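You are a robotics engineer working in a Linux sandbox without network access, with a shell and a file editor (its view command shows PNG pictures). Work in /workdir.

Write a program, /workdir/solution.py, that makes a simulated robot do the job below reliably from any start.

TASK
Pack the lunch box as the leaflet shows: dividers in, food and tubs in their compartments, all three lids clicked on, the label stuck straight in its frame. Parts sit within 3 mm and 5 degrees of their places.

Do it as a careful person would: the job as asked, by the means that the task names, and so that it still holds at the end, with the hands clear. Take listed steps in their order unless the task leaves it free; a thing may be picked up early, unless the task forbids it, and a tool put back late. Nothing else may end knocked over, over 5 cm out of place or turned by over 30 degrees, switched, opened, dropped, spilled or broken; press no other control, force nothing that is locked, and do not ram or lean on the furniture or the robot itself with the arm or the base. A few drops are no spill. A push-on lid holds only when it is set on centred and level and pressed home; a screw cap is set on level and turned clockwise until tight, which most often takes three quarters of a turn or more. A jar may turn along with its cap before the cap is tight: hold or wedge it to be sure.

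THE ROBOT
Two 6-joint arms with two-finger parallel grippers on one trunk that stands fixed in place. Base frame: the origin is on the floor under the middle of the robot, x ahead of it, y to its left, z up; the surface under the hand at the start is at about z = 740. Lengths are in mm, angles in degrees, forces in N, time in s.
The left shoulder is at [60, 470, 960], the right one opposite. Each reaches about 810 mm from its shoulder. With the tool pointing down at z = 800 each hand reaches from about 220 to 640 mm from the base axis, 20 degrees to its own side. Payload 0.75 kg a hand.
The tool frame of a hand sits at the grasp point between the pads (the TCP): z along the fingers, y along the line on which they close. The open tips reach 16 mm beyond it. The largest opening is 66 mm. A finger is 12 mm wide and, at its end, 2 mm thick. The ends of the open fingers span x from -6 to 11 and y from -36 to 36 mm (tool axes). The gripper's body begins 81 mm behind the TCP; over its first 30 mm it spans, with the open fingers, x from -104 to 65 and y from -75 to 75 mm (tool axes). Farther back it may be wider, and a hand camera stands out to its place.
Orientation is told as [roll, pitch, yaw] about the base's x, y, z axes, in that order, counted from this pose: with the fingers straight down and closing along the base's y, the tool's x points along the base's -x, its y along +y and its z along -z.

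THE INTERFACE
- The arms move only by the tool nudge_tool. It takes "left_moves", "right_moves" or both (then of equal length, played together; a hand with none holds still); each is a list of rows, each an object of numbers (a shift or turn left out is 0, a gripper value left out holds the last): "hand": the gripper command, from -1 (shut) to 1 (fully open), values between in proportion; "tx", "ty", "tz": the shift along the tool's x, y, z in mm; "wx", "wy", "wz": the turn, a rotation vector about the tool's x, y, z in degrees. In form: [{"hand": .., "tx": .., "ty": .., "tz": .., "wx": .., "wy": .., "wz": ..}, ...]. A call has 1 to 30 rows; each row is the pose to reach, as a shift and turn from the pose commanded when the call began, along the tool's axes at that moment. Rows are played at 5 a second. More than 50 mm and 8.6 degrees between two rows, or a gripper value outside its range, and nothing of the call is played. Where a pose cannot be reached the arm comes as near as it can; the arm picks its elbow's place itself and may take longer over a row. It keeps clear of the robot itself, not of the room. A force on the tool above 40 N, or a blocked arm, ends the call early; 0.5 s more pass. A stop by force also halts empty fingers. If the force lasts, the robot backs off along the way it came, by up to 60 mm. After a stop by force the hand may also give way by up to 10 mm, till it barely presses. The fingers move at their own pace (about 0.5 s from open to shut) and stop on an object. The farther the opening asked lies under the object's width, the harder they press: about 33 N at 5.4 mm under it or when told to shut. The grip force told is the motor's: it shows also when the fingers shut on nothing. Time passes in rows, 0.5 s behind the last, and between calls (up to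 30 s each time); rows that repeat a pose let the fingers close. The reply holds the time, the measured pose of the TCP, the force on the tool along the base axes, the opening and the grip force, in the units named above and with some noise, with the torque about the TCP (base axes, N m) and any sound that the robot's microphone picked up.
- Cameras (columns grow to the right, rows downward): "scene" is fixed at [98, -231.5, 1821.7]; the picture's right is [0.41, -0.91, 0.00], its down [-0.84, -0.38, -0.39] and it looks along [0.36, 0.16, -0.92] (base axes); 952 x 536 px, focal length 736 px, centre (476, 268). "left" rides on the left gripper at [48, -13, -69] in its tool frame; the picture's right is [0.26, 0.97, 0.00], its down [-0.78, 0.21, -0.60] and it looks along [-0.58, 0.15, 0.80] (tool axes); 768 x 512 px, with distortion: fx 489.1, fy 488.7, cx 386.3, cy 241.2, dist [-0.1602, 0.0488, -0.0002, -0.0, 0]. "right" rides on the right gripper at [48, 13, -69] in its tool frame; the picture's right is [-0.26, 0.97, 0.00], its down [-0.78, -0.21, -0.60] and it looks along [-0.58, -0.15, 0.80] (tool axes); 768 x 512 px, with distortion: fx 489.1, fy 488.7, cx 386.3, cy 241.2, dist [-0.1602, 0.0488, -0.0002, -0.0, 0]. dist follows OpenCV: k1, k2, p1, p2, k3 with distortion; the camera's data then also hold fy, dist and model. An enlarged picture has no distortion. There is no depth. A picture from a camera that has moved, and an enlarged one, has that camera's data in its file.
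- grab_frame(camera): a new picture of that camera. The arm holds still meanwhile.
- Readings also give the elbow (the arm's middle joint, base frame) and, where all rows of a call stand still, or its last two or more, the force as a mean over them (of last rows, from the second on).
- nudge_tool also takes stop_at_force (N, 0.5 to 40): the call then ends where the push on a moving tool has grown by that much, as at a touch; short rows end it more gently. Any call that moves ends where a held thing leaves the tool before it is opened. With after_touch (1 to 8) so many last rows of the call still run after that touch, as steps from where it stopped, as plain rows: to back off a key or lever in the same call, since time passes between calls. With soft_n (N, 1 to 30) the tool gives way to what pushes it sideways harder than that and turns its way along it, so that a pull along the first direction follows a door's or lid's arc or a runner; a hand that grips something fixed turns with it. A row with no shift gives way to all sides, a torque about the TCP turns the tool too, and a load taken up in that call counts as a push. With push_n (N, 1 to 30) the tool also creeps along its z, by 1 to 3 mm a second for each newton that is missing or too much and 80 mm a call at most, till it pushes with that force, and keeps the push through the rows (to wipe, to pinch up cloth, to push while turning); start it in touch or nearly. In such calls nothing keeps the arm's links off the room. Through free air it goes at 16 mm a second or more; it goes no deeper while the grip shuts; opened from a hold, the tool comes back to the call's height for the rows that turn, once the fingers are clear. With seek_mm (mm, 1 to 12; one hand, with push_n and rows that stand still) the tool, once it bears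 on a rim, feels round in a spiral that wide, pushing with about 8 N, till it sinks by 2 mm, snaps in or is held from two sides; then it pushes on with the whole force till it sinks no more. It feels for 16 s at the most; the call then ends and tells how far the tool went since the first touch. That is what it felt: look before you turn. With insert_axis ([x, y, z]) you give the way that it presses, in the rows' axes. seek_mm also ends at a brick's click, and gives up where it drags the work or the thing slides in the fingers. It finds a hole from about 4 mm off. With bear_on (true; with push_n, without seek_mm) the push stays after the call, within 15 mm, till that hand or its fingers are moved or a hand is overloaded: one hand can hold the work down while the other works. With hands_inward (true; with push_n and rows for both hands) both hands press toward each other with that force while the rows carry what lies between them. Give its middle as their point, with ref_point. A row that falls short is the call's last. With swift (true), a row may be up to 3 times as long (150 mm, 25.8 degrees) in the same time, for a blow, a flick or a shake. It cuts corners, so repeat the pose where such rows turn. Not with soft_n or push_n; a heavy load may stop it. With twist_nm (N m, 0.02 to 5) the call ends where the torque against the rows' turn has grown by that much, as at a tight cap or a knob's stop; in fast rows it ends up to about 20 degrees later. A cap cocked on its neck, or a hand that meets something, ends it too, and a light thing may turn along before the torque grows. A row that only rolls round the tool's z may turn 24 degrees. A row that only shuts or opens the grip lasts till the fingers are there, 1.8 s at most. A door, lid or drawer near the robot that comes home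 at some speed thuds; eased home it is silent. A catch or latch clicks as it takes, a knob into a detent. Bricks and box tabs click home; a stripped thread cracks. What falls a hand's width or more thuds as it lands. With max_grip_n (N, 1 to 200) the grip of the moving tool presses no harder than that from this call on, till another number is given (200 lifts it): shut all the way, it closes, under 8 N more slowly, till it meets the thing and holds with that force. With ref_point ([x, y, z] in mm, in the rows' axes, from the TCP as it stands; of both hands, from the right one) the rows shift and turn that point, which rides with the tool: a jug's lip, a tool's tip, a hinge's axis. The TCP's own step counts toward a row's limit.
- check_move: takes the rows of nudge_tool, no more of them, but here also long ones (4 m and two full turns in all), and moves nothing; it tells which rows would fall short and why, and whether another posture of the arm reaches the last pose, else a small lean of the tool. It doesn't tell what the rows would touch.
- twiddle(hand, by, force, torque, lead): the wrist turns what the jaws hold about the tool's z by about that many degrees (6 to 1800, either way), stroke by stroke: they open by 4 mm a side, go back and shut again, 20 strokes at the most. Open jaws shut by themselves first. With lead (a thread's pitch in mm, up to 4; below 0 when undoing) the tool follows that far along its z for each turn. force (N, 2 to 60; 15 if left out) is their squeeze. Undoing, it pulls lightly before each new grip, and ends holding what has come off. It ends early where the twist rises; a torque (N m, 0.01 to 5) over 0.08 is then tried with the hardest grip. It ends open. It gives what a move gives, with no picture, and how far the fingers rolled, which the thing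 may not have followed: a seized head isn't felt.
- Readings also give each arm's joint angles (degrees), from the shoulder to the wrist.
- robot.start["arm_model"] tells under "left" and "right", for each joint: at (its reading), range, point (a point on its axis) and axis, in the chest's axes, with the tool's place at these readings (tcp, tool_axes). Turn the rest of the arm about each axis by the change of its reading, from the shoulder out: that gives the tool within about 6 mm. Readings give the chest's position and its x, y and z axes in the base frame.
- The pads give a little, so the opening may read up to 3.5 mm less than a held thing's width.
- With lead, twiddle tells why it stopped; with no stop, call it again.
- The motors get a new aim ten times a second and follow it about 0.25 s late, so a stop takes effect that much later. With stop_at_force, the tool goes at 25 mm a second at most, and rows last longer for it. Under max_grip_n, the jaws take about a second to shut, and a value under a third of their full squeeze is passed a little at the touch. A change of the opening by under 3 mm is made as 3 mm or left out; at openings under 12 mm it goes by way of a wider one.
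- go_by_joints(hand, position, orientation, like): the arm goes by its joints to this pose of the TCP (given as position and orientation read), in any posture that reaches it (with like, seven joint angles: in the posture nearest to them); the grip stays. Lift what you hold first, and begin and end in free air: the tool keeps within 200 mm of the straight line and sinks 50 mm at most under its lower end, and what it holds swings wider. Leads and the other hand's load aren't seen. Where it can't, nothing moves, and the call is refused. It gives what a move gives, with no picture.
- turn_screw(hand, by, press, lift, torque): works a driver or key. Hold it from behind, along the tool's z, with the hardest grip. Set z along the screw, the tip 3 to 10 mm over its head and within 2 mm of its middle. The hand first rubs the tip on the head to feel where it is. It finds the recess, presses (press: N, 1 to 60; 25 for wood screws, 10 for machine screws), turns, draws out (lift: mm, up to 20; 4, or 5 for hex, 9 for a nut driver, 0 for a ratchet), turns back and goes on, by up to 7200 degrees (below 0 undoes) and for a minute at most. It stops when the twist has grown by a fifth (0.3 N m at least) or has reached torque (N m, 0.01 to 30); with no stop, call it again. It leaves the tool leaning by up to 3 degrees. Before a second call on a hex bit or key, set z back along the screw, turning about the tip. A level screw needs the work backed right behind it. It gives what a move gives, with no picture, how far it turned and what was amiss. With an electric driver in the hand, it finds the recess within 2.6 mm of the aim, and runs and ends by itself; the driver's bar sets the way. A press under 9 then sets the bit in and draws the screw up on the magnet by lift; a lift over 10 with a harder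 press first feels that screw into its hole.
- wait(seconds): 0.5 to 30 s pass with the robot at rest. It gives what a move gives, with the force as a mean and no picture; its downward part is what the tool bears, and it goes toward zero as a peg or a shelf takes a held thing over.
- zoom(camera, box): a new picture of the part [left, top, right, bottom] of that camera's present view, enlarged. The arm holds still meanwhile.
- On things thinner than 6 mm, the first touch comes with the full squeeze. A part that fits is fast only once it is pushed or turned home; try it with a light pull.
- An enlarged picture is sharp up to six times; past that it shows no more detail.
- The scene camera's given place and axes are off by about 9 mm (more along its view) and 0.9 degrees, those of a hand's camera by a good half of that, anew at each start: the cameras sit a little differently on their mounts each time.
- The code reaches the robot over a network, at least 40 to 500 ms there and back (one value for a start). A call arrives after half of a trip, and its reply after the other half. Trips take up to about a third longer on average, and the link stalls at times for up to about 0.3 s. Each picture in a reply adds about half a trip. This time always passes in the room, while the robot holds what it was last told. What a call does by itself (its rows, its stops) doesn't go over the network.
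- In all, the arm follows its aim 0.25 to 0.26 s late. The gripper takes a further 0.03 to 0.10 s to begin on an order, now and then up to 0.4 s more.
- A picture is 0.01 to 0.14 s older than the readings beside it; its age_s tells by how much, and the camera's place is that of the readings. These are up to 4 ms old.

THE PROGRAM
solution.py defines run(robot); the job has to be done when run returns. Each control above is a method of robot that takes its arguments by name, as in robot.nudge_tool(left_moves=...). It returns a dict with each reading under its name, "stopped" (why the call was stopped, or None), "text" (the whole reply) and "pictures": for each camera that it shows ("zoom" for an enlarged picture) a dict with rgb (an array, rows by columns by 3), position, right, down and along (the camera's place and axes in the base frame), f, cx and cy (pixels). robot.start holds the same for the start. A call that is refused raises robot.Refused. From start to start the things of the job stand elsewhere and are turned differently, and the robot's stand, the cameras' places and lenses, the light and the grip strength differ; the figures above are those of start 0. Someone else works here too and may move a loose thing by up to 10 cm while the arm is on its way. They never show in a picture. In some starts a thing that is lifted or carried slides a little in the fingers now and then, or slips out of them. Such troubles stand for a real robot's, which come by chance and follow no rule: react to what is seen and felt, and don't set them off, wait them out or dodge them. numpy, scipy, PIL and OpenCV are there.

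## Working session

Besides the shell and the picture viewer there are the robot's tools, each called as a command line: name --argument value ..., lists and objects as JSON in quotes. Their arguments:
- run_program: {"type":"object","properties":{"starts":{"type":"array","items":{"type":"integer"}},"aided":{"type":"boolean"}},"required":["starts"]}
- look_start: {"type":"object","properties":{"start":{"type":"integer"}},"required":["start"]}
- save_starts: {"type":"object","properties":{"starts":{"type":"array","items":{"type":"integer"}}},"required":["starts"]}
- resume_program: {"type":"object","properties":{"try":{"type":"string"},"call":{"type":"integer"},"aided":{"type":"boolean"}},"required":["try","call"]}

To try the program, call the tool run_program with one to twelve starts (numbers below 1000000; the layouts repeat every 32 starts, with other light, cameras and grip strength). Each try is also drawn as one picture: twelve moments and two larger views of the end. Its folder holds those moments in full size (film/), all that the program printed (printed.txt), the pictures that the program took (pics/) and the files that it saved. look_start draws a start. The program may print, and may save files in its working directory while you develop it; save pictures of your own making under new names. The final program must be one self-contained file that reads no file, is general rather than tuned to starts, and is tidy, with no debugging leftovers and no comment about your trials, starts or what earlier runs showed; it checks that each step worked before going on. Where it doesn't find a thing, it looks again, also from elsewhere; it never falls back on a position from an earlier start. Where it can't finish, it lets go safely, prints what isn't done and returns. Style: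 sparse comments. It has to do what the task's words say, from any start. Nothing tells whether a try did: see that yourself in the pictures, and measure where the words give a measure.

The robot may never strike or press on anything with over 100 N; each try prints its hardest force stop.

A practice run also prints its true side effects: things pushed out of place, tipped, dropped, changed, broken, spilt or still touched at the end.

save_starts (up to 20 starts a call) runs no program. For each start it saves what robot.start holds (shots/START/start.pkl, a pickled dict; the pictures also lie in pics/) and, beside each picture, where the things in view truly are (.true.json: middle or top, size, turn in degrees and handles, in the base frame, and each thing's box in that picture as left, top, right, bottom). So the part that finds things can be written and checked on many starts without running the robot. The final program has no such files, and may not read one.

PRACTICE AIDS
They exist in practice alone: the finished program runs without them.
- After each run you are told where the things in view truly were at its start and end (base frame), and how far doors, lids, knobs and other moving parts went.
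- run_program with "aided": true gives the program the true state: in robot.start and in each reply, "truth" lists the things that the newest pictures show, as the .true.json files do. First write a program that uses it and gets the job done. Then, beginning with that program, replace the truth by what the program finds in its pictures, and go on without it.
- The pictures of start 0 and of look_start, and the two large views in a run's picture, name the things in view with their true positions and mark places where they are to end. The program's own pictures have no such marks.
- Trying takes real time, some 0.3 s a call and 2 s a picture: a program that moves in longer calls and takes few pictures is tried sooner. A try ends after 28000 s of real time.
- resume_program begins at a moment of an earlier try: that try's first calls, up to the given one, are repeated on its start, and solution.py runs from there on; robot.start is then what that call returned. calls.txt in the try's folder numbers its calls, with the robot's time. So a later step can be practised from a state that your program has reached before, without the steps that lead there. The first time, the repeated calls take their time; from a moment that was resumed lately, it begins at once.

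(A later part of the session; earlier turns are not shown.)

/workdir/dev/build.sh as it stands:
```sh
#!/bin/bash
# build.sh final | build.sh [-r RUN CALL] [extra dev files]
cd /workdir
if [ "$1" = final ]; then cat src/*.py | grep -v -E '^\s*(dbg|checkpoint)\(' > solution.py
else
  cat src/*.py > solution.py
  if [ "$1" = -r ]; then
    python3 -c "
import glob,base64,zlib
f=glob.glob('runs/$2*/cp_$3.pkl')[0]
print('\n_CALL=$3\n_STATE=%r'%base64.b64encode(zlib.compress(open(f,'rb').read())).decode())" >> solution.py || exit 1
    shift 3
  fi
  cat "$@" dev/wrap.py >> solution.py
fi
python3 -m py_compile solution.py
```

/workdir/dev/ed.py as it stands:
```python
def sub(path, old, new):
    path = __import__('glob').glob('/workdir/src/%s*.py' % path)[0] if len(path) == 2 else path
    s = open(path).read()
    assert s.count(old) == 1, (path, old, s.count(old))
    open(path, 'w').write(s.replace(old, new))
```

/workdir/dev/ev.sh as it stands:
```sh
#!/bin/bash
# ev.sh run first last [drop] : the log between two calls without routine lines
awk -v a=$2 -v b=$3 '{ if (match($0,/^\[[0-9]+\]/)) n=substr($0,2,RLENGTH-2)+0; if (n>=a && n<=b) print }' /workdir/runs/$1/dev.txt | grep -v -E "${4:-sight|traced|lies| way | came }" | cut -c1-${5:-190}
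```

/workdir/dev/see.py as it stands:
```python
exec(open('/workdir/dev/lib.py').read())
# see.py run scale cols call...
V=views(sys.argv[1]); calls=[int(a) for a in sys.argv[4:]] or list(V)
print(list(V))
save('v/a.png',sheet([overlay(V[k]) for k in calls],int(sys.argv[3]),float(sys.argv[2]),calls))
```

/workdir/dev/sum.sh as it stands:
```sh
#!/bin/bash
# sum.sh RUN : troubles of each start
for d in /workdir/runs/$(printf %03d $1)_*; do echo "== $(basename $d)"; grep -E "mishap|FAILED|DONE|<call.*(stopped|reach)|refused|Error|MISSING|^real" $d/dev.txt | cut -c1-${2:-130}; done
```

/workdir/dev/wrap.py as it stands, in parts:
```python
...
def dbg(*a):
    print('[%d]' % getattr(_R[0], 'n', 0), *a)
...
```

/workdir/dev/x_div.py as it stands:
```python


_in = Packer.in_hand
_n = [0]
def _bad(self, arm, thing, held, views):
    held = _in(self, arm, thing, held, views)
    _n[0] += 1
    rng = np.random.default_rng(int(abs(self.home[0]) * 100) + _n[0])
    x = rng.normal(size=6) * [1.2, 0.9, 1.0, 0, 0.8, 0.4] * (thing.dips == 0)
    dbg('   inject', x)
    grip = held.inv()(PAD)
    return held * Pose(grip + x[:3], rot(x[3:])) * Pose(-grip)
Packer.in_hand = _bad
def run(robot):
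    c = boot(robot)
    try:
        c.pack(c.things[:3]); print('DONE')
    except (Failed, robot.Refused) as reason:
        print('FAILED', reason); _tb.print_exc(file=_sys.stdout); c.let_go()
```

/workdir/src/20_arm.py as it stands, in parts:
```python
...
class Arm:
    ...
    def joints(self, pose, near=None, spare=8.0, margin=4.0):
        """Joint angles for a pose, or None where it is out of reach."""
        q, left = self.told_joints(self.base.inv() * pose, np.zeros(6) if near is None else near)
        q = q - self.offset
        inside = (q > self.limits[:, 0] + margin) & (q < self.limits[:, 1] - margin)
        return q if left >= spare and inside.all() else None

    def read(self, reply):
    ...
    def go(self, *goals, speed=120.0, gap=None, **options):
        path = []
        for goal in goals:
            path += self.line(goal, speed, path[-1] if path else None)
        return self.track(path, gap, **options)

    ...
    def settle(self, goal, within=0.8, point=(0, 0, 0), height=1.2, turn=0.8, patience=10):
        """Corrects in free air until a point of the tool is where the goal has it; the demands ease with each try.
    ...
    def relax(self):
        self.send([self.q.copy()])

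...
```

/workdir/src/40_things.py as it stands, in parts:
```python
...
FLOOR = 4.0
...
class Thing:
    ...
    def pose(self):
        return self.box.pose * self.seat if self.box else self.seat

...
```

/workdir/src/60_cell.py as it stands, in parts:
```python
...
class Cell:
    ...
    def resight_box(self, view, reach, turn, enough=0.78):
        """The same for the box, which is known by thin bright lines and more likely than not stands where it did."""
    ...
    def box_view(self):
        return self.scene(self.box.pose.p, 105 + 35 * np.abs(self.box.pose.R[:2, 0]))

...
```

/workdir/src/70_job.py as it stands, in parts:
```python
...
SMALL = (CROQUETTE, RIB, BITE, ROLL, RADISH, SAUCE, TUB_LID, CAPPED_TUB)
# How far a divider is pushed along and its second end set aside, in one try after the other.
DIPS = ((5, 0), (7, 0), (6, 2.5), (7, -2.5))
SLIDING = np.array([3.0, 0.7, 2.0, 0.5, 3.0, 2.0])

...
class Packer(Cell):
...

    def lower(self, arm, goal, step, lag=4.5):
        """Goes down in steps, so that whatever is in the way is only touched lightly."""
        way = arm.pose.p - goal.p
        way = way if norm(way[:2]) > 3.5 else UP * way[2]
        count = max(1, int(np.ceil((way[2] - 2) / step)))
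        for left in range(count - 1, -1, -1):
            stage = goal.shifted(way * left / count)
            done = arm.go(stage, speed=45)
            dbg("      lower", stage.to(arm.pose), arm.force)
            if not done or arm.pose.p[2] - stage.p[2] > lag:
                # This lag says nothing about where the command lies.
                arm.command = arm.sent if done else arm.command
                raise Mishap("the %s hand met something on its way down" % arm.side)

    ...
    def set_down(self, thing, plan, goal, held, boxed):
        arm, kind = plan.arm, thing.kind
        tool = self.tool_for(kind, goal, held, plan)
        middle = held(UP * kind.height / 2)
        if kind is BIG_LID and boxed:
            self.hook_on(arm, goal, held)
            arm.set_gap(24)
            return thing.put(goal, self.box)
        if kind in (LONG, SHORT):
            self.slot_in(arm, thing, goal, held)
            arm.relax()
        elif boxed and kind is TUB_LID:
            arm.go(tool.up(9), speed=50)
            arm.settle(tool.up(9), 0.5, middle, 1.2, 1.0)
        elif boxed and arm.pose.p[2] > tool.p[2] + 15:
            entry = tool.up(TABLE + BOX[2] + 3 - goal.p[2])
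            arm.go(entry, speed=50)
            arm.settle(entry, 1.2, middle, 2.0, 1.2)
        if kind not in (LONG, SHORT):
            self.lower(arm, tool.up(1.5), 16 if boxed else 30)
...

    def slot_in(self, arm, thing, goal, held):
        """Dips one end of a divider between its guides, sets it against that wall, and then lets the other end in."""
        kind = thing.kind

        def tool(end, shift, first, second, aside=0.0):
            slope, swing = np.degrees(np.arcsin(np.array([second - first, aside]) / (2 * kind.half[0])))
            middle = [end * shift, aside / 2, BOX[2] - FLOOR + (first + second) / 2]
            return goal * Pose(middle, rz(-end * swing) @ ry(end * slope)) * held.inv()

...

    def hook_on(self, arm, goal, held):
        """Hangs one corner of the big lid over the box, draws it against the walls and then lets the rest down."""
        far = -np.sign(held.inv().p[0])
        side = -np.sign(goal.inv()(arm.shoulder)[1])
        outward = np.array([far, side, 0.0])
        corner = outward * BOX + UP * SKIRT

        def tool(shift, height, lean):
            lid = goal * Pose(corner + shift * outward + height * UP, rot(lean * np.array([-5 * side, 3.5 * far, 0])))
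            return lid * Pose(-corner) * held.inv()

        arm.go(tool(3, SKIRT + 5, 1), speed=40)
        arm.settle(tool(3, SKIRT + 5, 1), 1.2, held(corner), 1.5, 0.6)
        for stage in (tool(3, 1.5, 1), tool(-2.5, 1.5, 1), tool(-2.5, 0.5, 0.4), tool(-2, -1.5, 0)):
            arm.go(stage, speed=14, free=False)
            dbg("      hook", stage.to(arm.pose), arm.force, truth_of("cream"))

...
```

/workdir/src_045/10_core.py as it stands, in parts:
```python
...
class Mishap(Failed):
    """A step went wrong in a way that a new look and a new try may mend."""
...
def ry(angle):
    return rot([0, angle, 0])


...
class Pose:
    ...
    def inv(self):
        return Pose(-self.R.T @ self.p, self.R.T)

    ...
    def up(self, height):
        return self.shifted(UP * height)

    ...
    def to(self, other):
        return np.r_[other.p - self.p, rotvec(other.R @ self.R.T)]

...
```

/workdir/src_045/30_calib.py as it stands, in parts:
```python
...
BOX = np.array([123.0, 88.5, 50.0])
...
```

```bash
cd /workdir && cat > /tmp/e.py <<'E'
exec(open('dev/ed.py').read())
s=open('src/70_job.py').read()
a=s.index('    def slot_in('); b=s.index('    def hook_on(')
s=s[:a]+'''    def slot_in(self, arm, thing, seat, held):
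        """Dips one end of a divider between its guides, sets it against that wall, and then lets the other end in."""
        half, home = thing.kind.half[0], FLOOR - BOX[2]

        def tool(end, shift, first, second):
            slope = np.degrees(np.arcsin((second - first) / (2 * half)))
            return self.box.pose * seat * Pose([end * shift, 0, (first + second) / 2 - home], ry(end * slope)) * held.inv()

        def spare(end):
            q = arm.joints(tool(end, 5, -10, 9), arm.q, 0.5, 0.0)
            return -np.inf if q is None else min(np.abs(q - arm.limits.T).min(), abs(q[4]))

        def push(shift, second):
            """Returns whether the box gave way. It turns as it does, so the aim follows it."""
            nonlocal held
            tip, before = np.array([end * half, 0, 8]), self.box.pose * seat
            arm.go(tool(end, shift, -11, second), speed=20, free=False)
            dbg("      slot", end, tool(end, shift, -11, second).to(arm.pose), arm.force)
            seen = self.resight_box(self.box_view(), 12, 4)
            off = ((self.box.pose * seat).inv() * arm.pose * held)(tip) - tip
            held = held * Pose(-off * [1, 1, 0])
            dbg("      drag", seen, (before.inv() * self.box.pose * seat)(tip) - tip, "%.2f" % (before.inv() * self.box.pose * seat).yaw, off)
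            return not seen or end * ((before.inv() * self.box.pose * seat)(tip) - tip)[0] > 0.9

        # Each try drags the box a little, so the ends take turns where the arm allows.
        end = max((1, -1), key=spare)
        end, thing.dips = -end if thing.dips % 2 and spare(-end) > 8 else end, thing.dips + 1
        arm.go(tool(end, -5, 7, 26), speed=50)
        arm.settle(tool(end, -5, 7, 26), 1.0, held([end * half, 0, 0]), 2.0, 0.5, 6)
        arm.go(tool(end, -5, -3, 16), speed=20, free=False)
        if not any(push(shift, 8) for shift in (3.5, 3, 3, 3)):
            raise Mishap("the %s doesn't meet the wall" % thing.kind.name)
        push(2, -3.5)
        arm.go(tool(end, 0.8, -11, -3.5), speed=10, free=False)
        self.lower(arm, tool(end, 0.3, -16, -16), 15, 5.5, 20)
        seated = tool(end, -0.3, home, home)
        self.lower(arm, seated, 8, 6.5)
        arm.go(seated.up(max(-5, arm.pose.p[2] - seated.p[2] - 6)), speed=20, free=False)

'''+s[b:]
open('src/70_job.py','w').write(s)
sub('70','''# How far a divider is pushed along and its second end set aside, in one try after the other.
DIPS = ((5, 0), (7, 0), (6, 2.5), (7, -2.5))
''','')
sub('70','''            self.slot_in(arm, thing, goal, held)
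            arm.relax()
''','''            seat = self.box.pose.inv() * goal
            self.slot_in(arm, thing, seat, held)
            goal = self.box.pose * seat
            arm.relax()
''')
sub('70','''    def lower(self, arm, goal, step, lag=4.5):''','''    def lower(self, arm, goal, step, lag=4.5, speed=45):''')
sub('70','''            done = arm.go(stage, speed=45)''','''            done = arm.go(stage, speed=speed)''')
E
python3 /tmp/e.py && dev/build.sh dev/x_common.py dev/x_div.py
```

```text
(no output)
```

run_program --starts '[21,13,0,22]' --aided true

```text
start 21: the program ran to its end; ended at 325 s after 189 calls; force stops 0; side effects: none; picture: runs/049_start21/film.png
truly, at the start (base frame, mm): cream lunch box middle [371.0, -240.0, 765.0], turned -174.0 degrees; long divider middle [615.0, -265.0, 766.0], turned -91.0 degrees; short divider middle [545.0, -264.0, 766.0], turned -91.0 degrees; short divider middle [580.0, -265.0, 766.0], turned -91.0 degrees; small croquette middle [340.0, 223.0, 759.0], turned -87.0 degrees; glazed rib middle [346.0, 124.0, 758.0], turned -87.0 degrees; rice roll slice middle [351.0, 28.0, 755.0], turned -87.0 degrees; rice roll slice middle [276.0, 24.0, 755.0], turned -87.0 degrees; chicken bite middle [262.0, 223.0, 758.0], turned -87.0 degrees; chicken bite middle [266.0, 156.0, 758.0], turned -87.0 degrees; chicken bite middle [270.0, 89.0, 758.0], turned -87.0 degrees; radish tub middle [468.0, -76.0, 755.0], turned 165.0 degrees; sauce tub middle [525.0, 219.0, 755.0], turned -106.0 degrees; lunch box label middle [578.0, -523.0, 815.0], turned -122.0 degrees; round tub lid middle [595.0, -12.0, 745.0], turned -165.0 degrees; round tub lid middle [605.0, 97.0, 745.0], turned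 -150.0 degrees
truly, at the end (base frame, mm): cream lunch box middle [366.0, -245.0, 765.0], turned -175.0 degrees; long divider middle [366.0, -245.0, 764.0], turned 5.0 degrees; short divider middle [407.0, -241.0, 764.0], turned -85.0 degrees; short divider middle [326.0, -248.0, 764.0], turned -85.0 degrees; small croquette middle [340.0, 223.0, 759.0], turned -87.0 degrees; glazed rib middle [346.0, 124.0, 758.0], turned -87.0 degrees; rice roll slice middle [351.0, 28.0, 755.0], turned -87.0 degrees; rice roll slice middle [276.0, 24.0, 755.0], turned -87.0 degrees; chicken bite middle [262.0, 223.0, 758.0], turned -87.0 degrees; chicken bite middle [266.0, 156.0, 758.0], turned -87.0 degrees; chicken bite middle [270.0, 89.0, 758.0], turned -87.0 degrees; radish tub middle [468.0, -76.0, 755.0], turned 165.0 degrees; sauce tub middle [525.0, 219.0, 755.0], turned -106.0 degrees; lunch box label middle [578.0, -523.0, 815.0], turned -122.0 degrees; round tub lid middle [595.0, -12.0, 745.0], turned -165.0 degrees; round tub lid middle [605.0, 97.0, 745.0], turned -150.0 degrees

start 13: the program ran to its end; ended at 320 s after 168 calls; force stops 0; side effects: none; picture: runs/049_start13/film.png
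truly, at the start (base frame, mm): cream lunch box middle [301.0, -120.0, 765.0], turned -101.0 degrees; long divider middle [571.0, -221.0, 766.0], turned -101.0 degrees; short divider middle [502.0, -207.0, 766.0], turned -101.0 degrees; short divider middle [536.0, -214.0, 766.0], turned -101.0 degrees; small croquette middle [306.0, 319.0, 759.0], turned -83.0 degrees; glazed rib middle [318.0, 220.0, 758.0], turned -83.0 degrees; rice roll slice middle [329.0, 126.0, 755.0], turned -83.0 degrees; rice roll slice middle [254.0, 117.0, 755.0], turned -83.0 degrees; chicken bite middle [228.0, 314.0, 758.0], turned -83.0 degrees; chicken bite middle [236.0, 248.0, 758.0], turned -83.0 degrees; chicken bite middle [244.0, 181.0, 758.0], turned -83.0 degrees; radish tub middle [540.0, 58.0, 755.0], turned -78.0 degrees; sauce tub middle [656.0, 165.0, 755.0], turned 135.0 degrees; lunch box label middle [529.0, -416.0, 815.0], turned -112.0 degrees; round tub lid middle [443.0, 373.0, 745.0], turned 81.0 degrees; round tub lid middle [494.0, 222.0, 745.0], turned -2.0 degrees
truly, at the end (base frame, mm): cream lunch box middle [303.0, -125.0, 765.0], turned -100.0 degrees; long divider middle [303.0, -125.0, 764.0], turned -100.0 degrees; short divider middle [309.0, -85.0, 764.0], turned -10.0 degrees; short divider middle [296.0, -165.0, 764.0], turned 170.0 degrees; small croquette middle [306.0, 319.0, 759.0], turned -83.0 degrees; glazed rib middle [318.0, 220.0, 758.0], turned -83.0 degrees; rice roll slice middle [329.0, 126.0, 755.0], turned -83.0 degrees; rice roll slice middle [254.0, 117.0, 755.0], turned -83.0 degrees; chicken bite middle [228.0, 314.0, 758.0], turned -83.0 degrees; chicken bite middle [236.0, 248.0, 758.0], turned -83.0 degrees; chicken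 bite middle [244.0, 181.0, 758.0], turned -83.0 degrees; radish tub middle [540.0, 58.0, 755.0], turned -78.0 degrees; sauce tub middle [656.0, 165.0, 755.0], turned 135.0 degrees; lunch box label middle [529.0, -416.0, 815.0], turned -112.0 degrees; round tub lid middle [443.0, 373.0, 745.0], turned 81.0 degrees; round tub lid middle [494.0, 222.0, 745.0], turned -2.0 degrees

start 0: the program ran to its end; ended at 451 s after 238 calls; force stops 0; side effects: none; picture: runs/049_start0/film.png
truly, at the start (base frame, mm): cream lunch box middle [429.0, -148.0, 765.0], turned -93.0 degrees; long divider middle [673.0, -144.0, 766.0], turned -76.0 degrees; short divider middle [605.0, -161.0, 766.0], turned -76.0 degrees; short divider middle [639.0, -153.0, 766.0], turned -76.0 degrees; small croquette middle [427.0, 293.0, 759.0], turned -94.0 degrees; glazed rib middle [419.0, 194.0, 758.0], turned -94.0 degrees; rice roll slice middle [412.0, 99.0, 755.0], turned -94.0 degrees; rice roll slice middle [336.0, 105.0, 755.0], turned -94.0 degrees; chicken bite middle [350.0, 304.0, 758.0], turned -94.0 degrees; chicken bite middle [345.0, 237.0, 758.0], turned -94.0 degrees; chicken bite middle [339.0, 170.0, 758.0], turned -94.0 degrees; radish tub middle [718.0, 197.0, 755.0], turned 111.0 degrees; sauce tub middle [574.0, 187.0, 755.0], turned 140.0 degrees; lunch box label middle [577.0, -442.0, 815.0], turned -83.0 degrees; round tub lid middle [609.0, 66.0, 745.0], turned 114.0 degrees; round tub lid middle [578.0, 283.0, 745.0], turned -166.0 degrees
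truly, at the end (base frame, mm): cream lunch box middle [429.0, -152.0, 765.0], turned -92.0 degrees; long divider middle [428.0, -152.0, 764.0], turned -92.0 degrees; short divider middle [428.0, -192.0, 795.0], turned -3.0 degrees; short divider middle [430.0, -111.0, 764.0], turned -2.0 degrees; small croquette middle [427.0, 293.0, 759.0], turned -94.0 degrees; glazed rib middle [419.0, 194.0, 758.0], turned -94.0 degrees; rice roll slice middle [412.0, 99.0, 755.0], turned -94.0 degrees; rice roll slice middle [336.0, 105.0, 755.0], turned -94.0 degrees; chicken bite middle [350.0, 304.0, 758.0], turned -94.0 degrees; chicken bite middle [345.0, 237.0, 758.0], turned -94.0 degrees; chicken bite middle [339.0, 170.0, 758.0], turned -94.0 degrees; radish tub middle [718.0, 197.0, 755.0], turned 111.0 degrees; sauce tub middle [574.0, 187.0, 755.0], turned 140.0 degrees; lunch box label middle [577.0, -442.0, 815.0], turned -83.0 degrees; round tub lid middle [609.0, 66.0, 745.0], turned 114.0 degrees; round tub lid middle [578.0, 283.0, 745.0], turned -166.0 degrees

start 22: the program ran to its end; ended at 338 s after 182 calls; force stops 0; side effects: none; picture: runs/049_start22/film.png
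truly, at the start (base frame, mm): cream lunch box middle [383.0, -81.0, 765.0], turned -92.0 degrees; long divider middle [582.0, -108.0, 766.0], turned -95.0 degrees; short divider middle [513.0, -102.0, 766.0], turned -95.0 degrees; short divider middle [548.0, -105.0, 766.0], turned -95.0 degrees; small croquette middle [358.0, 306.0, 759.0], turned -89.0 degrees; glazed rib middle [360.0, 206.0, 758.0], turned -89.0 degrees; rice roll slice middle [362.0, 111.0, 755.0], turned -89.0 degrees; rice roll slice middle [286.0, 109.0, 755.0], turned -89.0 degrees; chicken bite middle [280.0, 308.0, 758.0], turned -89.0 degrees; chicken bite middle [282.0, 242.0, 758.0], turned -89.0 degrees; chicken bite middle [283.0, 175.0, 758.0], turned -89.0 degrees; radish tub middle [564.0, 52.0, 755.0], turned -92.0 degrees; sauce tub middle [548.0, 356.0, 755.0], turned -15.0 degrees; lunch box label middle [546.0, -396.0, 815.0], turned -77.0 degrees; round tub lid middle [505.0, 171.0, 745.0], turned 72.0 degrees; round tub lid middle [666.0, 270.0, 745.0], turned -7.0 degrees
truly, at the end (base frame, mm): cream lunch box middle [370.0, -78.0, 765.0], turned -93.0 degrees; long divider middle [370.0, -78.0, 764.0], turned -93.0 degrees; short divider middle [368.0, -118.0, 764.0], turned 177.0 degrees; short divider middle [372.0, -37.0, 764.0], turned 177.0 degrees; small croquette middle [358.0, 306.0, 759.0], turned -89.0 degrees; glazed rib middle [360.0, 206.0, 758.0], turned -89.0 degrees; rice roll slice middle [362.0, 111.0, 755.0], turned -89.0 degrees; rice roll slice middle [286.0, 109.0, 755.0], turned -89.0 degrees; chicken bite middle [280.0, 308.0, 758.0], turned -89.0 degrees; chicken bite middle [282.0, 242.0, 758.0], turned -89.0 degrees; chicken bite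 middle [283.0, 175.0, 758.0], turned -89.0 degrees; radish tub middle [564.0, 52.0, 755.0], turned -92.0 degrees; sauce tub middle [548.0, 356.0, 755.0], turned -15.0 degrees; lunch box label middle [546.0, -396.0, 815.0], turned -77.0 degrees; round tub lid middle [505.0, 171.0, 745.0], turned 72.0 degrees; round tub lid middle [666.0, 270.0, 745.0], turned -7.0 degrees
```

```bash
cd /workdir && dev/sum.sh 49; for s in 21 13 22; do echo == $s; grep -E "slot|drag|mishap|inject|pivoted" runs/049_start$s/dev.txt | cut -c1-120; done; dev/ev.sh 049_start0 100 240 "traced|lies| way |came|sight" 150 | head -120
```

```text
== 049_start0
[167]    mishap the short divider doesn't meet the wall
[180]    mishap the short divider doesn't meet the wall
[193]    mishap the short divider doesn't meet the wall
[206]    mishap the short divider doesn't meet the wall
[221]    mishap the short divider doesn't meet the wall
[234]    mishap the short divider doesn't meet the wall
FAILED the short divider doesn't go into its place
    c.pack(c.things[:3]); print('DONE')
   <call 235 t=443.8> stopped in row 7 (right hand): the force on the tool changed by as much as was asked; the commanded pose now
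real 631 s, cpu 72 s, sim 451.3
== 049_start13
DONE
real 422 s, cpu 49 s, sim 319.6
== 049_start21
[128]    mishap the right hand met something on its way down
DONE
real 455 s, cpu 64 s, sim 324.8
== 049_start22
[92]    mishap the right hand met something on its way down
DONE
real 466 s, cpu 58 s, sim 338.0
== 21
[81]    pivoted -0.2 fit 1.00 vis 0.07 [([372.0, -241.0, 846.0], 6.0, 0)] [-0.   -0.15  0.26  0.01 -0.   -0.  ]
[81]    inject [-0.29 -0.87  1.12  0.   -0.6   0.48]
[85]       slot -1 [ 1.92 -0.77  1.49  0.26 -0.27 -0.06] [ 7.4  3.6 -2.3]
[86]       drag True [-0.49  0.23  0.  ] -0.06 [-1.21 -0.85 35.64]
[87]       slot -1 [ 1.24 -0.88  0.7   0.35 -0.27 -0.  ] [ 7.3  3.3 -1.5]
[88]       drag True [-2.03 -0.05  0.  ] 0.02 [ 0.15 -0.7  34.84]
[89]       slot -1 [-0.73 -0.53 -0.35 -0.05  0.32  0.31] [-5.7 -3.3  1.7]
[90]       drag True [-2.87 -0.4   0.  ] 0.10 [-0.3  -0.95 35.57]
[117]    pivoted -0.3 fit 0.78 vis 0.10 [([325.0, -248.0, 846.0], -85.0, 1)] [ 0.    0.17  0.29 -0.01  0.   -0.  ]
[117]    inject [ 0.63 -1.2   1.12  0.   -1.4  -0.57]
[123]       slot -1 [ 2.17 -0.63  1.46 -0.15 -0.29  0.05] [-4.  -6.1  1.3]
[124]       drag True [-3.51  1.11  0.  ] -0.69 [ 0.59  1.11 36.09]
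[125]       slot -1 [ 0.97  0.63  0.41 -0.14 -0.31  0.22] [ 3.5  4.6 -2.3]
[126]       drag True [-2.76  1.63  0.  ] -0.64 [ 0.05 -0.84 35.09]
[128]    mishap the right hand met something on its way down
[131]    pivoted 8.6 fit 0.65 vis 0.10 [([328.0, -238.0, 844.0], -86.0, 4)] [ 0.07  0.87  1.09 -0.09 -0.    0.02]
[131]    inject [ 0.  0.  0. -0.  0. -0.]
[135]       slot 1 [-1.05  1.8   0.72  0.18 -0.36 -0.08] [0.6 0.5 3.4]
[136]       drag True [-0.   -0.05  0.  ] -0.01 [ 1.89 -0.74 35.49]
[137]       slot 1 [-1.17  2.76  0.74  0.18 -0.27  0.26] [2.4 3.4 0.1]
[138]       drag True [0.02 0.01 0.  ] 0.00 [ 0.41 -0.54 35.52]
[139]       slot 1 [-1.08  0.67  0.41  0.06  0.    0.24] [0.  0.8 1.1]
[140]       drag True [0.23 0.06 0.  ] 0.04 [ 2.35 -0.84 35.29]
[141]       slot 1 [-0.24  1.36  0.77  0.08 -0.29 -0.09] [ 4.8  5.  -2.6]
[142]       drag True [0.92 0.14 0.  ] 0.18 [ 1.03 -0.21 35.66]
[143]       slot 1 [-1.13 -0.56  1.37  0.1   0.1   0.28] [-4.1 -3.   1. ]
[144]       drag True [ 2.43 -0.14  0.  ] 0.32 [ 0.25 -0.78 36.24]
[170]    pivoted -3.2 fit 0.94 vis 0.10 [([406.0, -237.0, 842.0], -85.0, 5)] [ 0.   -0.08 -0.21  0.02  0.   -0.04]
[170]    inject [ 0.95 -0.99  0.05 -0.    0.12 -0.43]
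[173]       slot 1 [-0.74  3.16 -0.18  0.15  0.1  -0.  ] [0.2 1.9 2.3]
[174]       drag True [ 0.72  0.09 -0.  ] -0.08 [-0.19 -0.63 34.46]
[175]       slot 1 [-0.45  1.49 -0.72  0.08 -0.22  0.25] [ 6.1  5.3 -3.4]
[176]       drag True [ 1.65  0.18 -0.  ] -0.19 [ 0.14  0.13 34.12]
[177]       slot 1 [-0.68 -0.35 -0.96 -0.09 -0.02  0.21] [-4.4 -3.3  0.7]
[178]       drag True [ 2.51 -0.03 -0.  ] -0.37 [ 0.12 -0.27 34.22]
== 13
[79]    pivoted -1.1 fit 1.00 vis 0.07 [([301.0, -120.0, 765.0], -101.0, 0)] [ 0.    0.21  0.47 -0.01  0.    0.02]
[79]    inject [ 1.22 -0.17  0.41  0.   -1.02 -0.03]
[84]       slot 1 [-0.01  1.43  1.29  0.31 -0.17  0.32] [ 3.5  6.8 -1.9]
[85]       drag True [ 0.31  0.15 -0.  ] 0.01 [ 1.82  0.34 35.55]
[86]       slot 1 [ 0.43  1.31  1.03  0.21 -0.15  0.12] [ 3.7  6.2 -3.1]
[87]       drag True [1.64 0.54 0.  ] 0.12 [ 0.1  -0.03 35.51]
[88]       slot 1 [-1.05 -1.76  0.18 -0.02 -0.2   0.28] [-3.7 -5.1  0.9]
[89]       drag True [ 3.79 -0.21 -0.  ] -0.09 [ 0.32  0.18 35.15]
[114]    pivoted 0.0 fit 1.00 vis 0.10 [([311.0, -88.0, 844.0], -11.0, 1)] [ 0.    0.17  0.49 -0.   -0.   -0.02]
[114]    inject [ 2.27 -0.24 -0.16 -0.   -0.48 -0.16]
[121]       slot -1 [ 2.17 -1.02  1.78  0.18 -0.36 -0.55] [2.4 1.9 2.9]
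[122]       drag True [-3.17 -0.56 -0.  ] 0.57 [ 1.87  1.06 36.18]
[123]       slot -1 [-0.24 -1.72 -0.3  -0.64 -0.28 -0.23] [-4.  -6.3  1.4]
[124]       drag True [-1.46 -0.62 -0.  ] 0.33 [-0.53 -1.04 34.  ]
[150]    pivoted -0.2 fit 0.72 vis 0.10 [([292.0, -163.0, 848.0], 169.0, 1)] [ 0.    0.19  0.39 -0.    0.   -0.02]
[150]    inject [-0.23 -0.56  0.04  0.   -0.17  0.56]
[154]       slot -1 [-1.51  0.02  0.23  0.04 -0.15  0.1 ] [-6.1 -5.1  0.8]
[155]       drag True [-3.15 -0.33 -0.  ] 0.56 [ 0.68  0.32 35.43]
[156]       slot -1 [ 0.76  0.81  1.27  0.37 -0.03 -0.05] [ 3.8  5.2 -3.6]
[157]       drag True [-2.47 -0.5  -0.  ] 0.46 [-0.42 -0.54 36.22]
== 22
[81]    pivoted -0.4 fit 0.91 vis 0.10 [([383.0, -83.0, 845.0], -91.0, 1)] [ 0.    0.22  0.35  0.    0.   -0.02]
[81]    inject [ 0.12 -0.56 -1.98  0.    0.26 -0.22]
[85]       slot -1 [ 2.31  0.    1.88  0.12 -0.56 -0.49] [-3.9 -5.7  2.2]
[86]       drag True [-3.93  0.3  -0.  ] -0.05 [-0.04  3.81 37.25]
[87]       slot -1 [ 0.65 -0.05  1.77  0.04 -0.23 -0.06] [-2.9 -1.5  3.5]
[88]       drag True [-2.34  0.14 -0.  ] -0.02 [ 0.12  0.84 36.9 ]
[92]    mishap the right hand met something on its way down
[98]    pivoted -4.6 fit 0.87 vis 0.10 [([382.0, -74.0, 846.0], -92.0, 4)] [ 0.02  0.85  1.88 -0.03 -0.   -0.01]
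[98]    inject [ 0. -0. -0. -0. -0. -0.]
[101]       slot 1 [-0.34  1.5   0.31  0.36  0.05  0.17] [1.5 1.9 2.4]
[102]       drag True [ 1.35  0.08 -0.  ] 0.03 [ 0.67 -0.29 34.8 ]
[103]       slot 1 [-0.56  0.42  1.16  0.07  0.52 -0.23] [-3.9 -5.   1.2]
[104]       drag True [ 1.5  -0.44 -0.  ] -0.11 [ 0.26 -0.78 36.09]
[131]    pivoted -0.8 fit 0.86 vis 0.12 [([379.0, -39.0, 846.0], 178.0, 1)] [ 0.    0.18  0.38 -0.    0.   -0.01]
[131]    inject [ 1.68  0.46 -0.04 -0.   -0.78  0.35]
[134]       slot 1 [-0.19 -0.08 -0.76  0.13 -0.11 -0.21] [0.7 0.3 1.7]
[135]       drag True [ 1.77 -0.11 -0.  ] 0.24 [ 2.21 -0.1  34.09]
[136]       slot 1 [ 0.93 -0.67  0.85 -0.38 -0.2   0.01] [-3.1 -5.1  1.3]
[137]       drag True [ 0.84  0.29 -0.  ] 0.16 [ 0.35  0.58 35.63]
[163]    pivoted -0.9 fit 0.86 vis 0.12 [([372.0, -118.0, 845.0], 178.0, 1)] [-0.    0.2   0.41 -0.01  0.    0.01]
[163]    inject [-1.75 -0.52  0.8  -0.    0.77  0.31]
[168]       slot 1 [ 2.3  -0.31  1.92  0.1  -0.33 -0.02] [2.2 0.2 3. ]
[169]       drag True [ 2.94 -0.43  0.  ] -0.55 [-1.6   0.54 36.54]
[170]       slot 1 [ 0.1  -0.22  1.83 -0.22 -0.25  0.31] [-3.9 -4.7  0.4]
[171]       drag True [ 1.54  0.01 -0.  ] -0.22 [ 0.47  0.65 36.54]
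== checkpoint 102 t 243.3
[105] short divider right boxed cost 31.2 lean 24 [ 430.54 -116.47  744.  ] [ 28.54  63.15  40.89  -8.45  51.13 111.56] [42.76 48.18 68.51 -1.38 61.66
[108]    spot [ 0.19  0.04 -0.09]
[114]       lower [-0.85  0.7  -2.39 -0.43  0.13  0.31] [-11.6  -6.2   1.1]
[116]    grip [ 0.68  1.48  0.57 -0.17 -0.23  0.3 ] width 3.9 force 33.0
[120]    trim [ 0.25 -0.07 -0.02 -0.   -0.05  0.02] 105 109
[120]    pivoted -0.8 fit 0.96 vis 0.14 [([431.0, -113.0, 846.0], -4.0, 0)] [ 0.   -0.46  1.03  0.02 -0.   -0.01]
[120]    inject [-0.06 -1.28 -1.52 -0.   -1.18 -0.64]
[124]       slot -1 [ 3.19 -1.15  4.15  0.58 -0.76 -0.47] [ 4.1  3.1 -1.1]
[125]       drag True [-0.33 -0.02 -0.  ] 0.07 [ 0.36  0.54 37.78]
[126]       slot -1 [ 2.48 -2.25  3.57  0.15 -0.39 -0.4 ] [-4.4 -6.3  3.2]
[127]       drag True [-0.52 -0.16 -0.  ] 0.09 [ 0.12 -1.01 37.82]
[128]       slot -1 [ 1.2  -1.05 -1.04  0.28 -0.3   0.21] [ 0.1 -0.6  1.4]
[129]       drag True [-3.15 -0.68 -0.  ] 0.56 [ 1.31 -0.43 33.38]
[130]       slot -1 [ 0.35 -0.8   0.73 -0.11 -0.58  0.17] [-5.1 -5.3  0.8]
[131]       drag True [-1.06 -0.39 -0.  ] 0.22 [-0.37 -0.77 34.59]
[133]       lower [-0.78  0.31  0.9  -0.05 -0.27  0.19] [-6.2 -6.3  0.9]
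[134]       lower [-0.86  1.06 -0.62 -0.2   0.15  0.18] [-7.3 -6.   0.7]
[135]       lower [ 0.57  1.25  0.77  0.19 -0.01  0.27] [-0.3  0.4  1.9]
[136]       lower [ 1.1   0.82  1.25  0.23 -0.33 -0.26] [0.1 1.  2.5]
[137]       lower [ 0.61  0.15  0.3   0.26 -0.13 -0.08] [0.3 1.2 2. ]
[139]    release [-2.63 -0.86 -2.58 -0.03  0.    0.87] [ 0.3  0.9 -1.5]
== checkpoint 142 t 316.5
[143] short divider right boxed cost 20.5 lean 16 [ 422.13 -197.13  744.  ] [ 25.03  62.71  40.39   6.28  60.52 103.95] [33.64 43.54 78.49  4.95 64.59
[146]    spot [ 0.28  0.05 -0.09]
[150]       lower [ 1.57 -0.38 -0.45 -0.14  0.09  0.  ] [-0.6 -0.9  0.4]
[152]    grip [ 2.58  0.7   1.13 -0.02 -0.09 -0.03] width 1.8 force 32.6
[156]    trim [-0.04 -0.44  0.01 -0.06  0.05 -0.1 ] 123 131
[156]    pivoted -0.5 fit 0.96 vis 0.14 [([414.0, -192.0, 847.0], -2.0, 1)] [-0.   -0.14  0.27  0.01 -0.   -0.04]
[156]    inject [-1.49  0.33 -0.29  0.    0.52  0.12]
[160]       slot -1 [ 0.02  0.03  1.9   0.12 -0.27 -0.3 ] [4.  2.9 0.7]
[161]       drag True [-0.03  0.08 -0.  ] -0.02 [-3.59  0.64 36.34]
[162]       slot -1 [ 0.89 -0.99 -0.99  0.23 -0.19 -0.4 ] [4.7 1.6 3.4]
[163]       drag True [-0.01 -0.01 -0.  ] 0.00 [-2.26  0.   33.63]
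[164]       slot -1 [ 0.34 -0.88  0.9  -0.04  0.05  0.01] [ 6.2  4.7 -2.9]
[165]       drag True [ 0.01 -0.01 -0.  ] 0.01 [-3.01 -0.91 35.93]
[166]       slot -1 [ 0.2  -0.03  0.48  0.21 -0.3  -0.02] [ 6.3  4.1 -2.3]
[167]       drag True [ 0.01 -0.01 -0.  ] 0.01 [-2.94  0.2  34.93]
[167]    mishap the short divider doesn't meet the wall
[170]    trim [ 0.19  0.16  0.05  0.03 -0.06  0.03] 126 134
[170]    pivoted 4.4 fit 1.00 vis 0.14 [([412.0, -191.0, 851.0], -2.0, 6)] [ 0.01 -0.49  0.99  0.01 -0.    0.02]
[170]    inject [ 0. -0. -0.  0. -0.  0.]
[173]       slot 1 [-1.19 -1.   -0.15 -0.05  0.5  -0.22] [-7.4 -4.7  0.3]
[174]       drag True [-0.01  0.   -0.  ] -0.01 [ 2.39 -1.32 34.36]
[175]       slot 1 [ 0.1   0.25 -0.3  -0.17  0.31 -0.19] [-7.7 -4.4  0.5]
[176]       drag True [ 0.01 -0.   -0.  ] 0.00 [ 3.24 -0.04 34.38]
[177]       slot 1 [-0.13  0.13 -0.15  0.03  0.18  0.07] [-8.8 -3.8  0.9]
[178]       drag True [ 0.01 -0.01 -0.  ] -0.00 [ 3.09  0.2  34.65]
[179]       slot 1 [-1.9   0.58 -0.68 -0.13  0.41  0.12] [-8.4 -3.6  0.9]
[180]       drag True [ 0.14 -0.13 -0.  ] -0.01 [ 1.01  0.58 33.97]
[180]    mishap the short divider doesn't meet the wall
[183]    trim [-0.12 -0.07 -0.23 -0.02  0.04 -0.03] 114 117
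[183]    pivoted 0.1 fit 0.96 vis 0.14 [([414.0, -193.0, 847.0], -3.0, 2)] [ 0.01 -0.48  0.95  0.01 -0.    0.02]
[183]    inject [-0.  0. -0. -0.  0.  0.]
[186]       slot -1 [ 2.37 -1.14  3.24  0.14 -0.22 -0.1 ] [ 6.3  4.4 -0.5]
[187]       drag True [-0.    0.07 -0.  ] -0.02 [-1.26 -0.77 37.78]
[188]       slot -1 [ 0.39  0.57  1.2   0.15 -0.02 -0.19] [1.  0.5 1.3]
[189]       drag True [-0.01  0.01 -0.  ] -0.00 [-2.98  1.06 36.13]
[190]       slot -1 [ 0.8  -1.04  1.33  0.14 -0.03 -0.29] [ 6.9  4.7 -2.3]
[191]       drag True [-0.01 -0.   -0.  ] 0.00 [-2.48 -0.34 36.25]
[192]       slot -1 [ 0.7  -0.92  1.41  0.12 -0.03 -0.4 ] [ 7.1  4.  -2.5]
[193]       drag True [ 0.  0. -0.] 0.00 [-2.59 -0.06 36.32]
[193]    mishap the short divider doesn't meet the wall
[196]    trim [ 0.04  0.14  0.3   0.03 -0.02  0.01] 118 121
[196]    pivoted 3.8 fit 1.00 vis 0.13 [([413.0, -193.0, 850.0], -3.0, 5)] [ 0.01 -0.42  0.9   0.01 -0.   -0.03]
[196]    inject [-0.  0.  0.  0. -0.  0.]
[199]       slot 1 [-1.27  0.23 -1.55 -0.06  0.1   0.28] [-7.6 -2.9  1. ]
[200]       drag True [-0.01 -0.01 -0.  ] -0.01 [ 2.52  0.38 33.31]
[201]       slot 1 [-1.88  0.45 -0.83 -0.24  0.33 -0.17] [-6.3 -4.2  0.4]
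[202]       drag True [-0.01 -0.   -0.  ] -0.00 [ 1.24  0.01 33.84]
[203]       slot 1 [-0.82 -0.41 -0.71 -0.04  0.21  0.  ] [-6.3 -4.  -0.1]
[204]       drag True [ 0.01  0.   -0.  ] 0.00 [ 2.41 -0.49 34.07]
[205]       slot 1 [-1.73 -1.29 -1.13 -0.11  0.32  0.21] [-7.4 -4.7  1. ]
[206]       drag True [ 0.  0. -0.] 0.00 [ 1.49 -1.3  33.57]
[206]    mishap the short divider doesn't meet the wall
[209]    trim [ 0.03 -0.06 -0.4  -0.02  0.01 -0.  ] 118 121
[209]    pivoted -0.1 fit 0.96 vis 0.13 [([414.0, -192.0, 848.0], -3.0, 1)] [ 0.01 -0.44  0.87  0.01 -0.   -0.03]
[209]    inject [-0. -0.  0. -0.  0.  0.]
[214]       slot -1 [ 2.93 -0.77  3.41  0.12 -0.38 -0.53] [6.6 3.  0.2]
[215]       drag True [-0.05  0.02 -0.  ] -0.01 [-0.53  0.5  37.65]
[216]       slot -1 [ 0.37 -1.34 -0.28 -0.21  0.06 -0.17] [-1.1 -2.1  3.4]
[217]       drag True [-0.02 -0.   -0.  ] 0.00 [-2.94 -1.17 34.77]
[218]       slot -1 [ 0.39 -0.4  -0.84 -0.2   0.16  0.03] [ 5.7  5.  -2.9]
[219]       drag True [ 0.   -0.01 -0.  ] 0.00 [-3.08 -0.59 34.38]
[220]       slot -1 [ 0.78 -0.06  0.01 -0.22  0.16 -0.08] [ 5.5  4.2 -2.2]
[221]       drag True [ 0.    0.01 -0.  ] -0.00 [-2.69 -0.06 35.21]
[221]    mishap the short divider doesn't meet the wall
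[224]    trim [ 0.14 -0.01  0.28  0.   -0.03  0.02] 119 126
[224]    pivoted 4.2 fit 1.00 vis 0.14 [([412.0, -193.0, 849.0], -2.0, 6)] [ 0.01 -0.48  1.11  0.03 -0.    0.  ]
[224]    inject [ 0. -0.  0.  0.  0.  0.]
[227]       slot 1 [-1.41  0.55 -0.22 -0.17  0.12  0.18] [-6.4 -3.7  0. ]
[228]       drag True [-0.02 -0.01 -0.  ] -0.01 [ 2.36  0.51 34.63]
[229]       slot 1 [-0.98  0.05 -0.21 -0.11  0.42  0.3 ] [-6.  -4.4  1. ]
[230]       drag True [-0.01 -0.01 -0.  ] -0.00 [ 2.1   0.17 34.37]
[231]       slot 1 [-0.15  0.84 -0.7  -0.25  0.24 -0.09] [-6.6 -4.2  0.3]
[232]       drag True [ 0.01  0.01 -0.  ] 0.00 [ 3.    0.55 34.06]
[233]       slot 1 [ 0.12 -0.27 -1.17 -0.04  0.22 -0.1 ] [-7.6 -3.   1. ]
[234]       drag True [ 0.55  0.54 -0.  ] 0.16 [ 2.8  -0.93 33.61]
[234]    mishap the short divider doesn't meet the wall
FAILED the short divider doesn't go into its place
Traceback (most recent call last):
  File "solution.py", line 2410, in run
    c.pack(c.things[:3]); print('DONE')
    ~~~~~~^^^^^^^^^^^^^^
  File "solution.py", line 2040, in pack
    self.fetch(thing)
    ~~~~~~~~~~^^^^^^^
  File "solution.py", line 1984, in fetch
    if self.move(thing, aside) or aside and not thing.box:
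       ~~~~~~~~~^^^^^^^^^^^^^^
  File "solution.py", line 1945, in move
    boxed = self.deliver(thing, plan, held, boxed)
  File "solution.py", line 1968, in deliver
    raise Failed("the %s doesn't go into its place" % kind.name)
<run_path>.Failed: the short divider doesn't go into its place
real 631 s, cpu 72 s, sim 451.3
```

```bash
cd /workdir && dev/ev.sh 049_start0 128 175 "traced|lies| way |slot|lower" 150 | head -50; python3 dev/see.py 049_start0 0.75 3 155 161 167 156 174 180
```

```text
[129]       sight box [ 423.98 -155.89  740.  ] -93.6 score 1 fit 0.99 vis 0.56 [([425.0, -151.0, 765.0], -93.0, 0)]
[129]       drag True [-3.15 -0.68 -0.  ] 0.56 [ 1.31 -0.43 33.38]
[131]       sight box [ 423.08 -155.89  740.  ] -93.3 score 1 fit 1.00 vis 0.55 [([425.0, -151.0, 765.0], -93.0, 0)]
[131]       drag True [-1.06 -0.39 -0.  ] 0.22 [-0.37 -0.77 34.59]
[139]    release [-2.63 -0.86 -2.58 -0.03  0.    0.87] [ 0.3  0.9 -1.5]
[142]       sight box [ 424.29 -157.19  740.  ] -93.1 score 1 fit 1.00 vis 1.00 [([426.0, -152.0, 765.0], -92.0, 0)]
== checkpoint 142 t 316.5
[143] short divider right boxed cost 20.5 lean 16 [ 422.13 -197.13  744.  ] [ 25.03  62.71  40.39   6.28  60.52 103.95] [33.64 43.54 78.49  4.95 64.59
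[145]       came [ 1.49 -2.34 -3.44 -0.18  0.1  -0.26]
[146]    spot [ 0.28  0.05 -0.09]
[152]    grip [ 2.58  0.7   1.13 -0.02 -0.09 -0.03] width 1.8 force 32.6
[154]       came [ 1.52 -0.43  1.41  0.05 -0.85  0.17]
[155]       sight box [ 424.16 -157.22  740.  ] -93.1 score 1 fit 1.00 vis 0.59 [([426.0, -152.0, 765.0], -92.0, 0)]
[156]    trim [-0.04 -0.44  0.01 -0.06  0.05 -0.1 ] 123 131
[156]    pivoted -0.5 fit 0.96 vis 0.14 [([414.0, -192.0, 847.0], -2.0, 1)] [-0.   -0.14  0.27  0.01 -0.   -0.04]
[156]    inject [-1.49  0.33 -0.29  0.    0.52  0.12]
[161]       sight box [ 424.14 -157.17  740.  ] -93.2 score 1 fit 0.98 vis 0.57 [([426.0, -152.0, 765.0], -92.0, 0)]
[161]       drag True [-0.03  0.08 -0.  ] -0.02 [-3.59  0.64 36.34]
[163]       sight box [ 424.13 -157.17  740.  ] -93.1 score 1 fit 0.98 vis 0.58 [([426.0, -152.0, 765.0], -92.0, 0)]
[163]       drag True [-0.01 -0.01 -0.  ] 0.00 [-2.26  0.   33.63]
[165]       sight box [ 424.13 -157.17  740.  ] -93.1 score 1 fit 0.98 vis 0.58 [([426.0, -152.0, 765.0], -92.0, 0)]
[165]       drag True [ 0.01 -0.01 -0.  ] 0.01 [-3.01 -0.91 35.93]
[167]       sight box [ 424.14 -157.17  740.  ] -93.1 score 1 fit 0.97 vis 0.58 [([426.0, -152.0, 765.0], -92.0, 0)]
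[167]       drag True [ 0.01 -0.01 -0.  ] 0.01 [-2.94  0.2  34.93]
[167]    mishap the short divider doesn't meet the wall
[168]       came [-1.38  0.87  0.28  0.31 -0.32  0.38]
[169]       sight box [ 424.13 -157.2   740.  ] -93.1 score 1 fit 1.00 vis 0.59 [([426.0, -152.0, 765.0], -92.0, 0)]
[170]    trim [ 0.19  0.16  0.05  0.03 -0.06  0.03] 126 134
[170]    pivoted 4.4 fit 1.00 vis 0.14 [([412.0, -191.0, 851.0], -2.0, 6)] [ 0.01 -0.49  0.99  0.01 -0.    0.02]
[170]    inject [ 0. -0. -0.  0. -0.  0.]
[174]       sight box [ 424.13 -157.18  740.  ] -93.1 score 1 fit 0.99 vis 0.60 [([426.0, -152.0, 765.0], -92.0, 0)]
[174]       drag True [-0.01  0.   -0.  ] -0.01 [ 2.39 -1.32 34.36]
[3, 4, 58, 59, 60, 61, 62, 63, 66, 69, 81, 82, 86, 88, 90, 102, 103, 104, 105, 108, 119, 120, 125, 127, 129, 131, 142, 143, 146, 155, 156, 161, 163, 165, 167, 169, 170, 174, 176, 178, 180, 182, 183, 187, 189, 191, 193, 195, 196, 200, 202, 204, 206, 208, 209, 215, 217, 219, 221, 223, 224, 228, 230, 232, 234]
```

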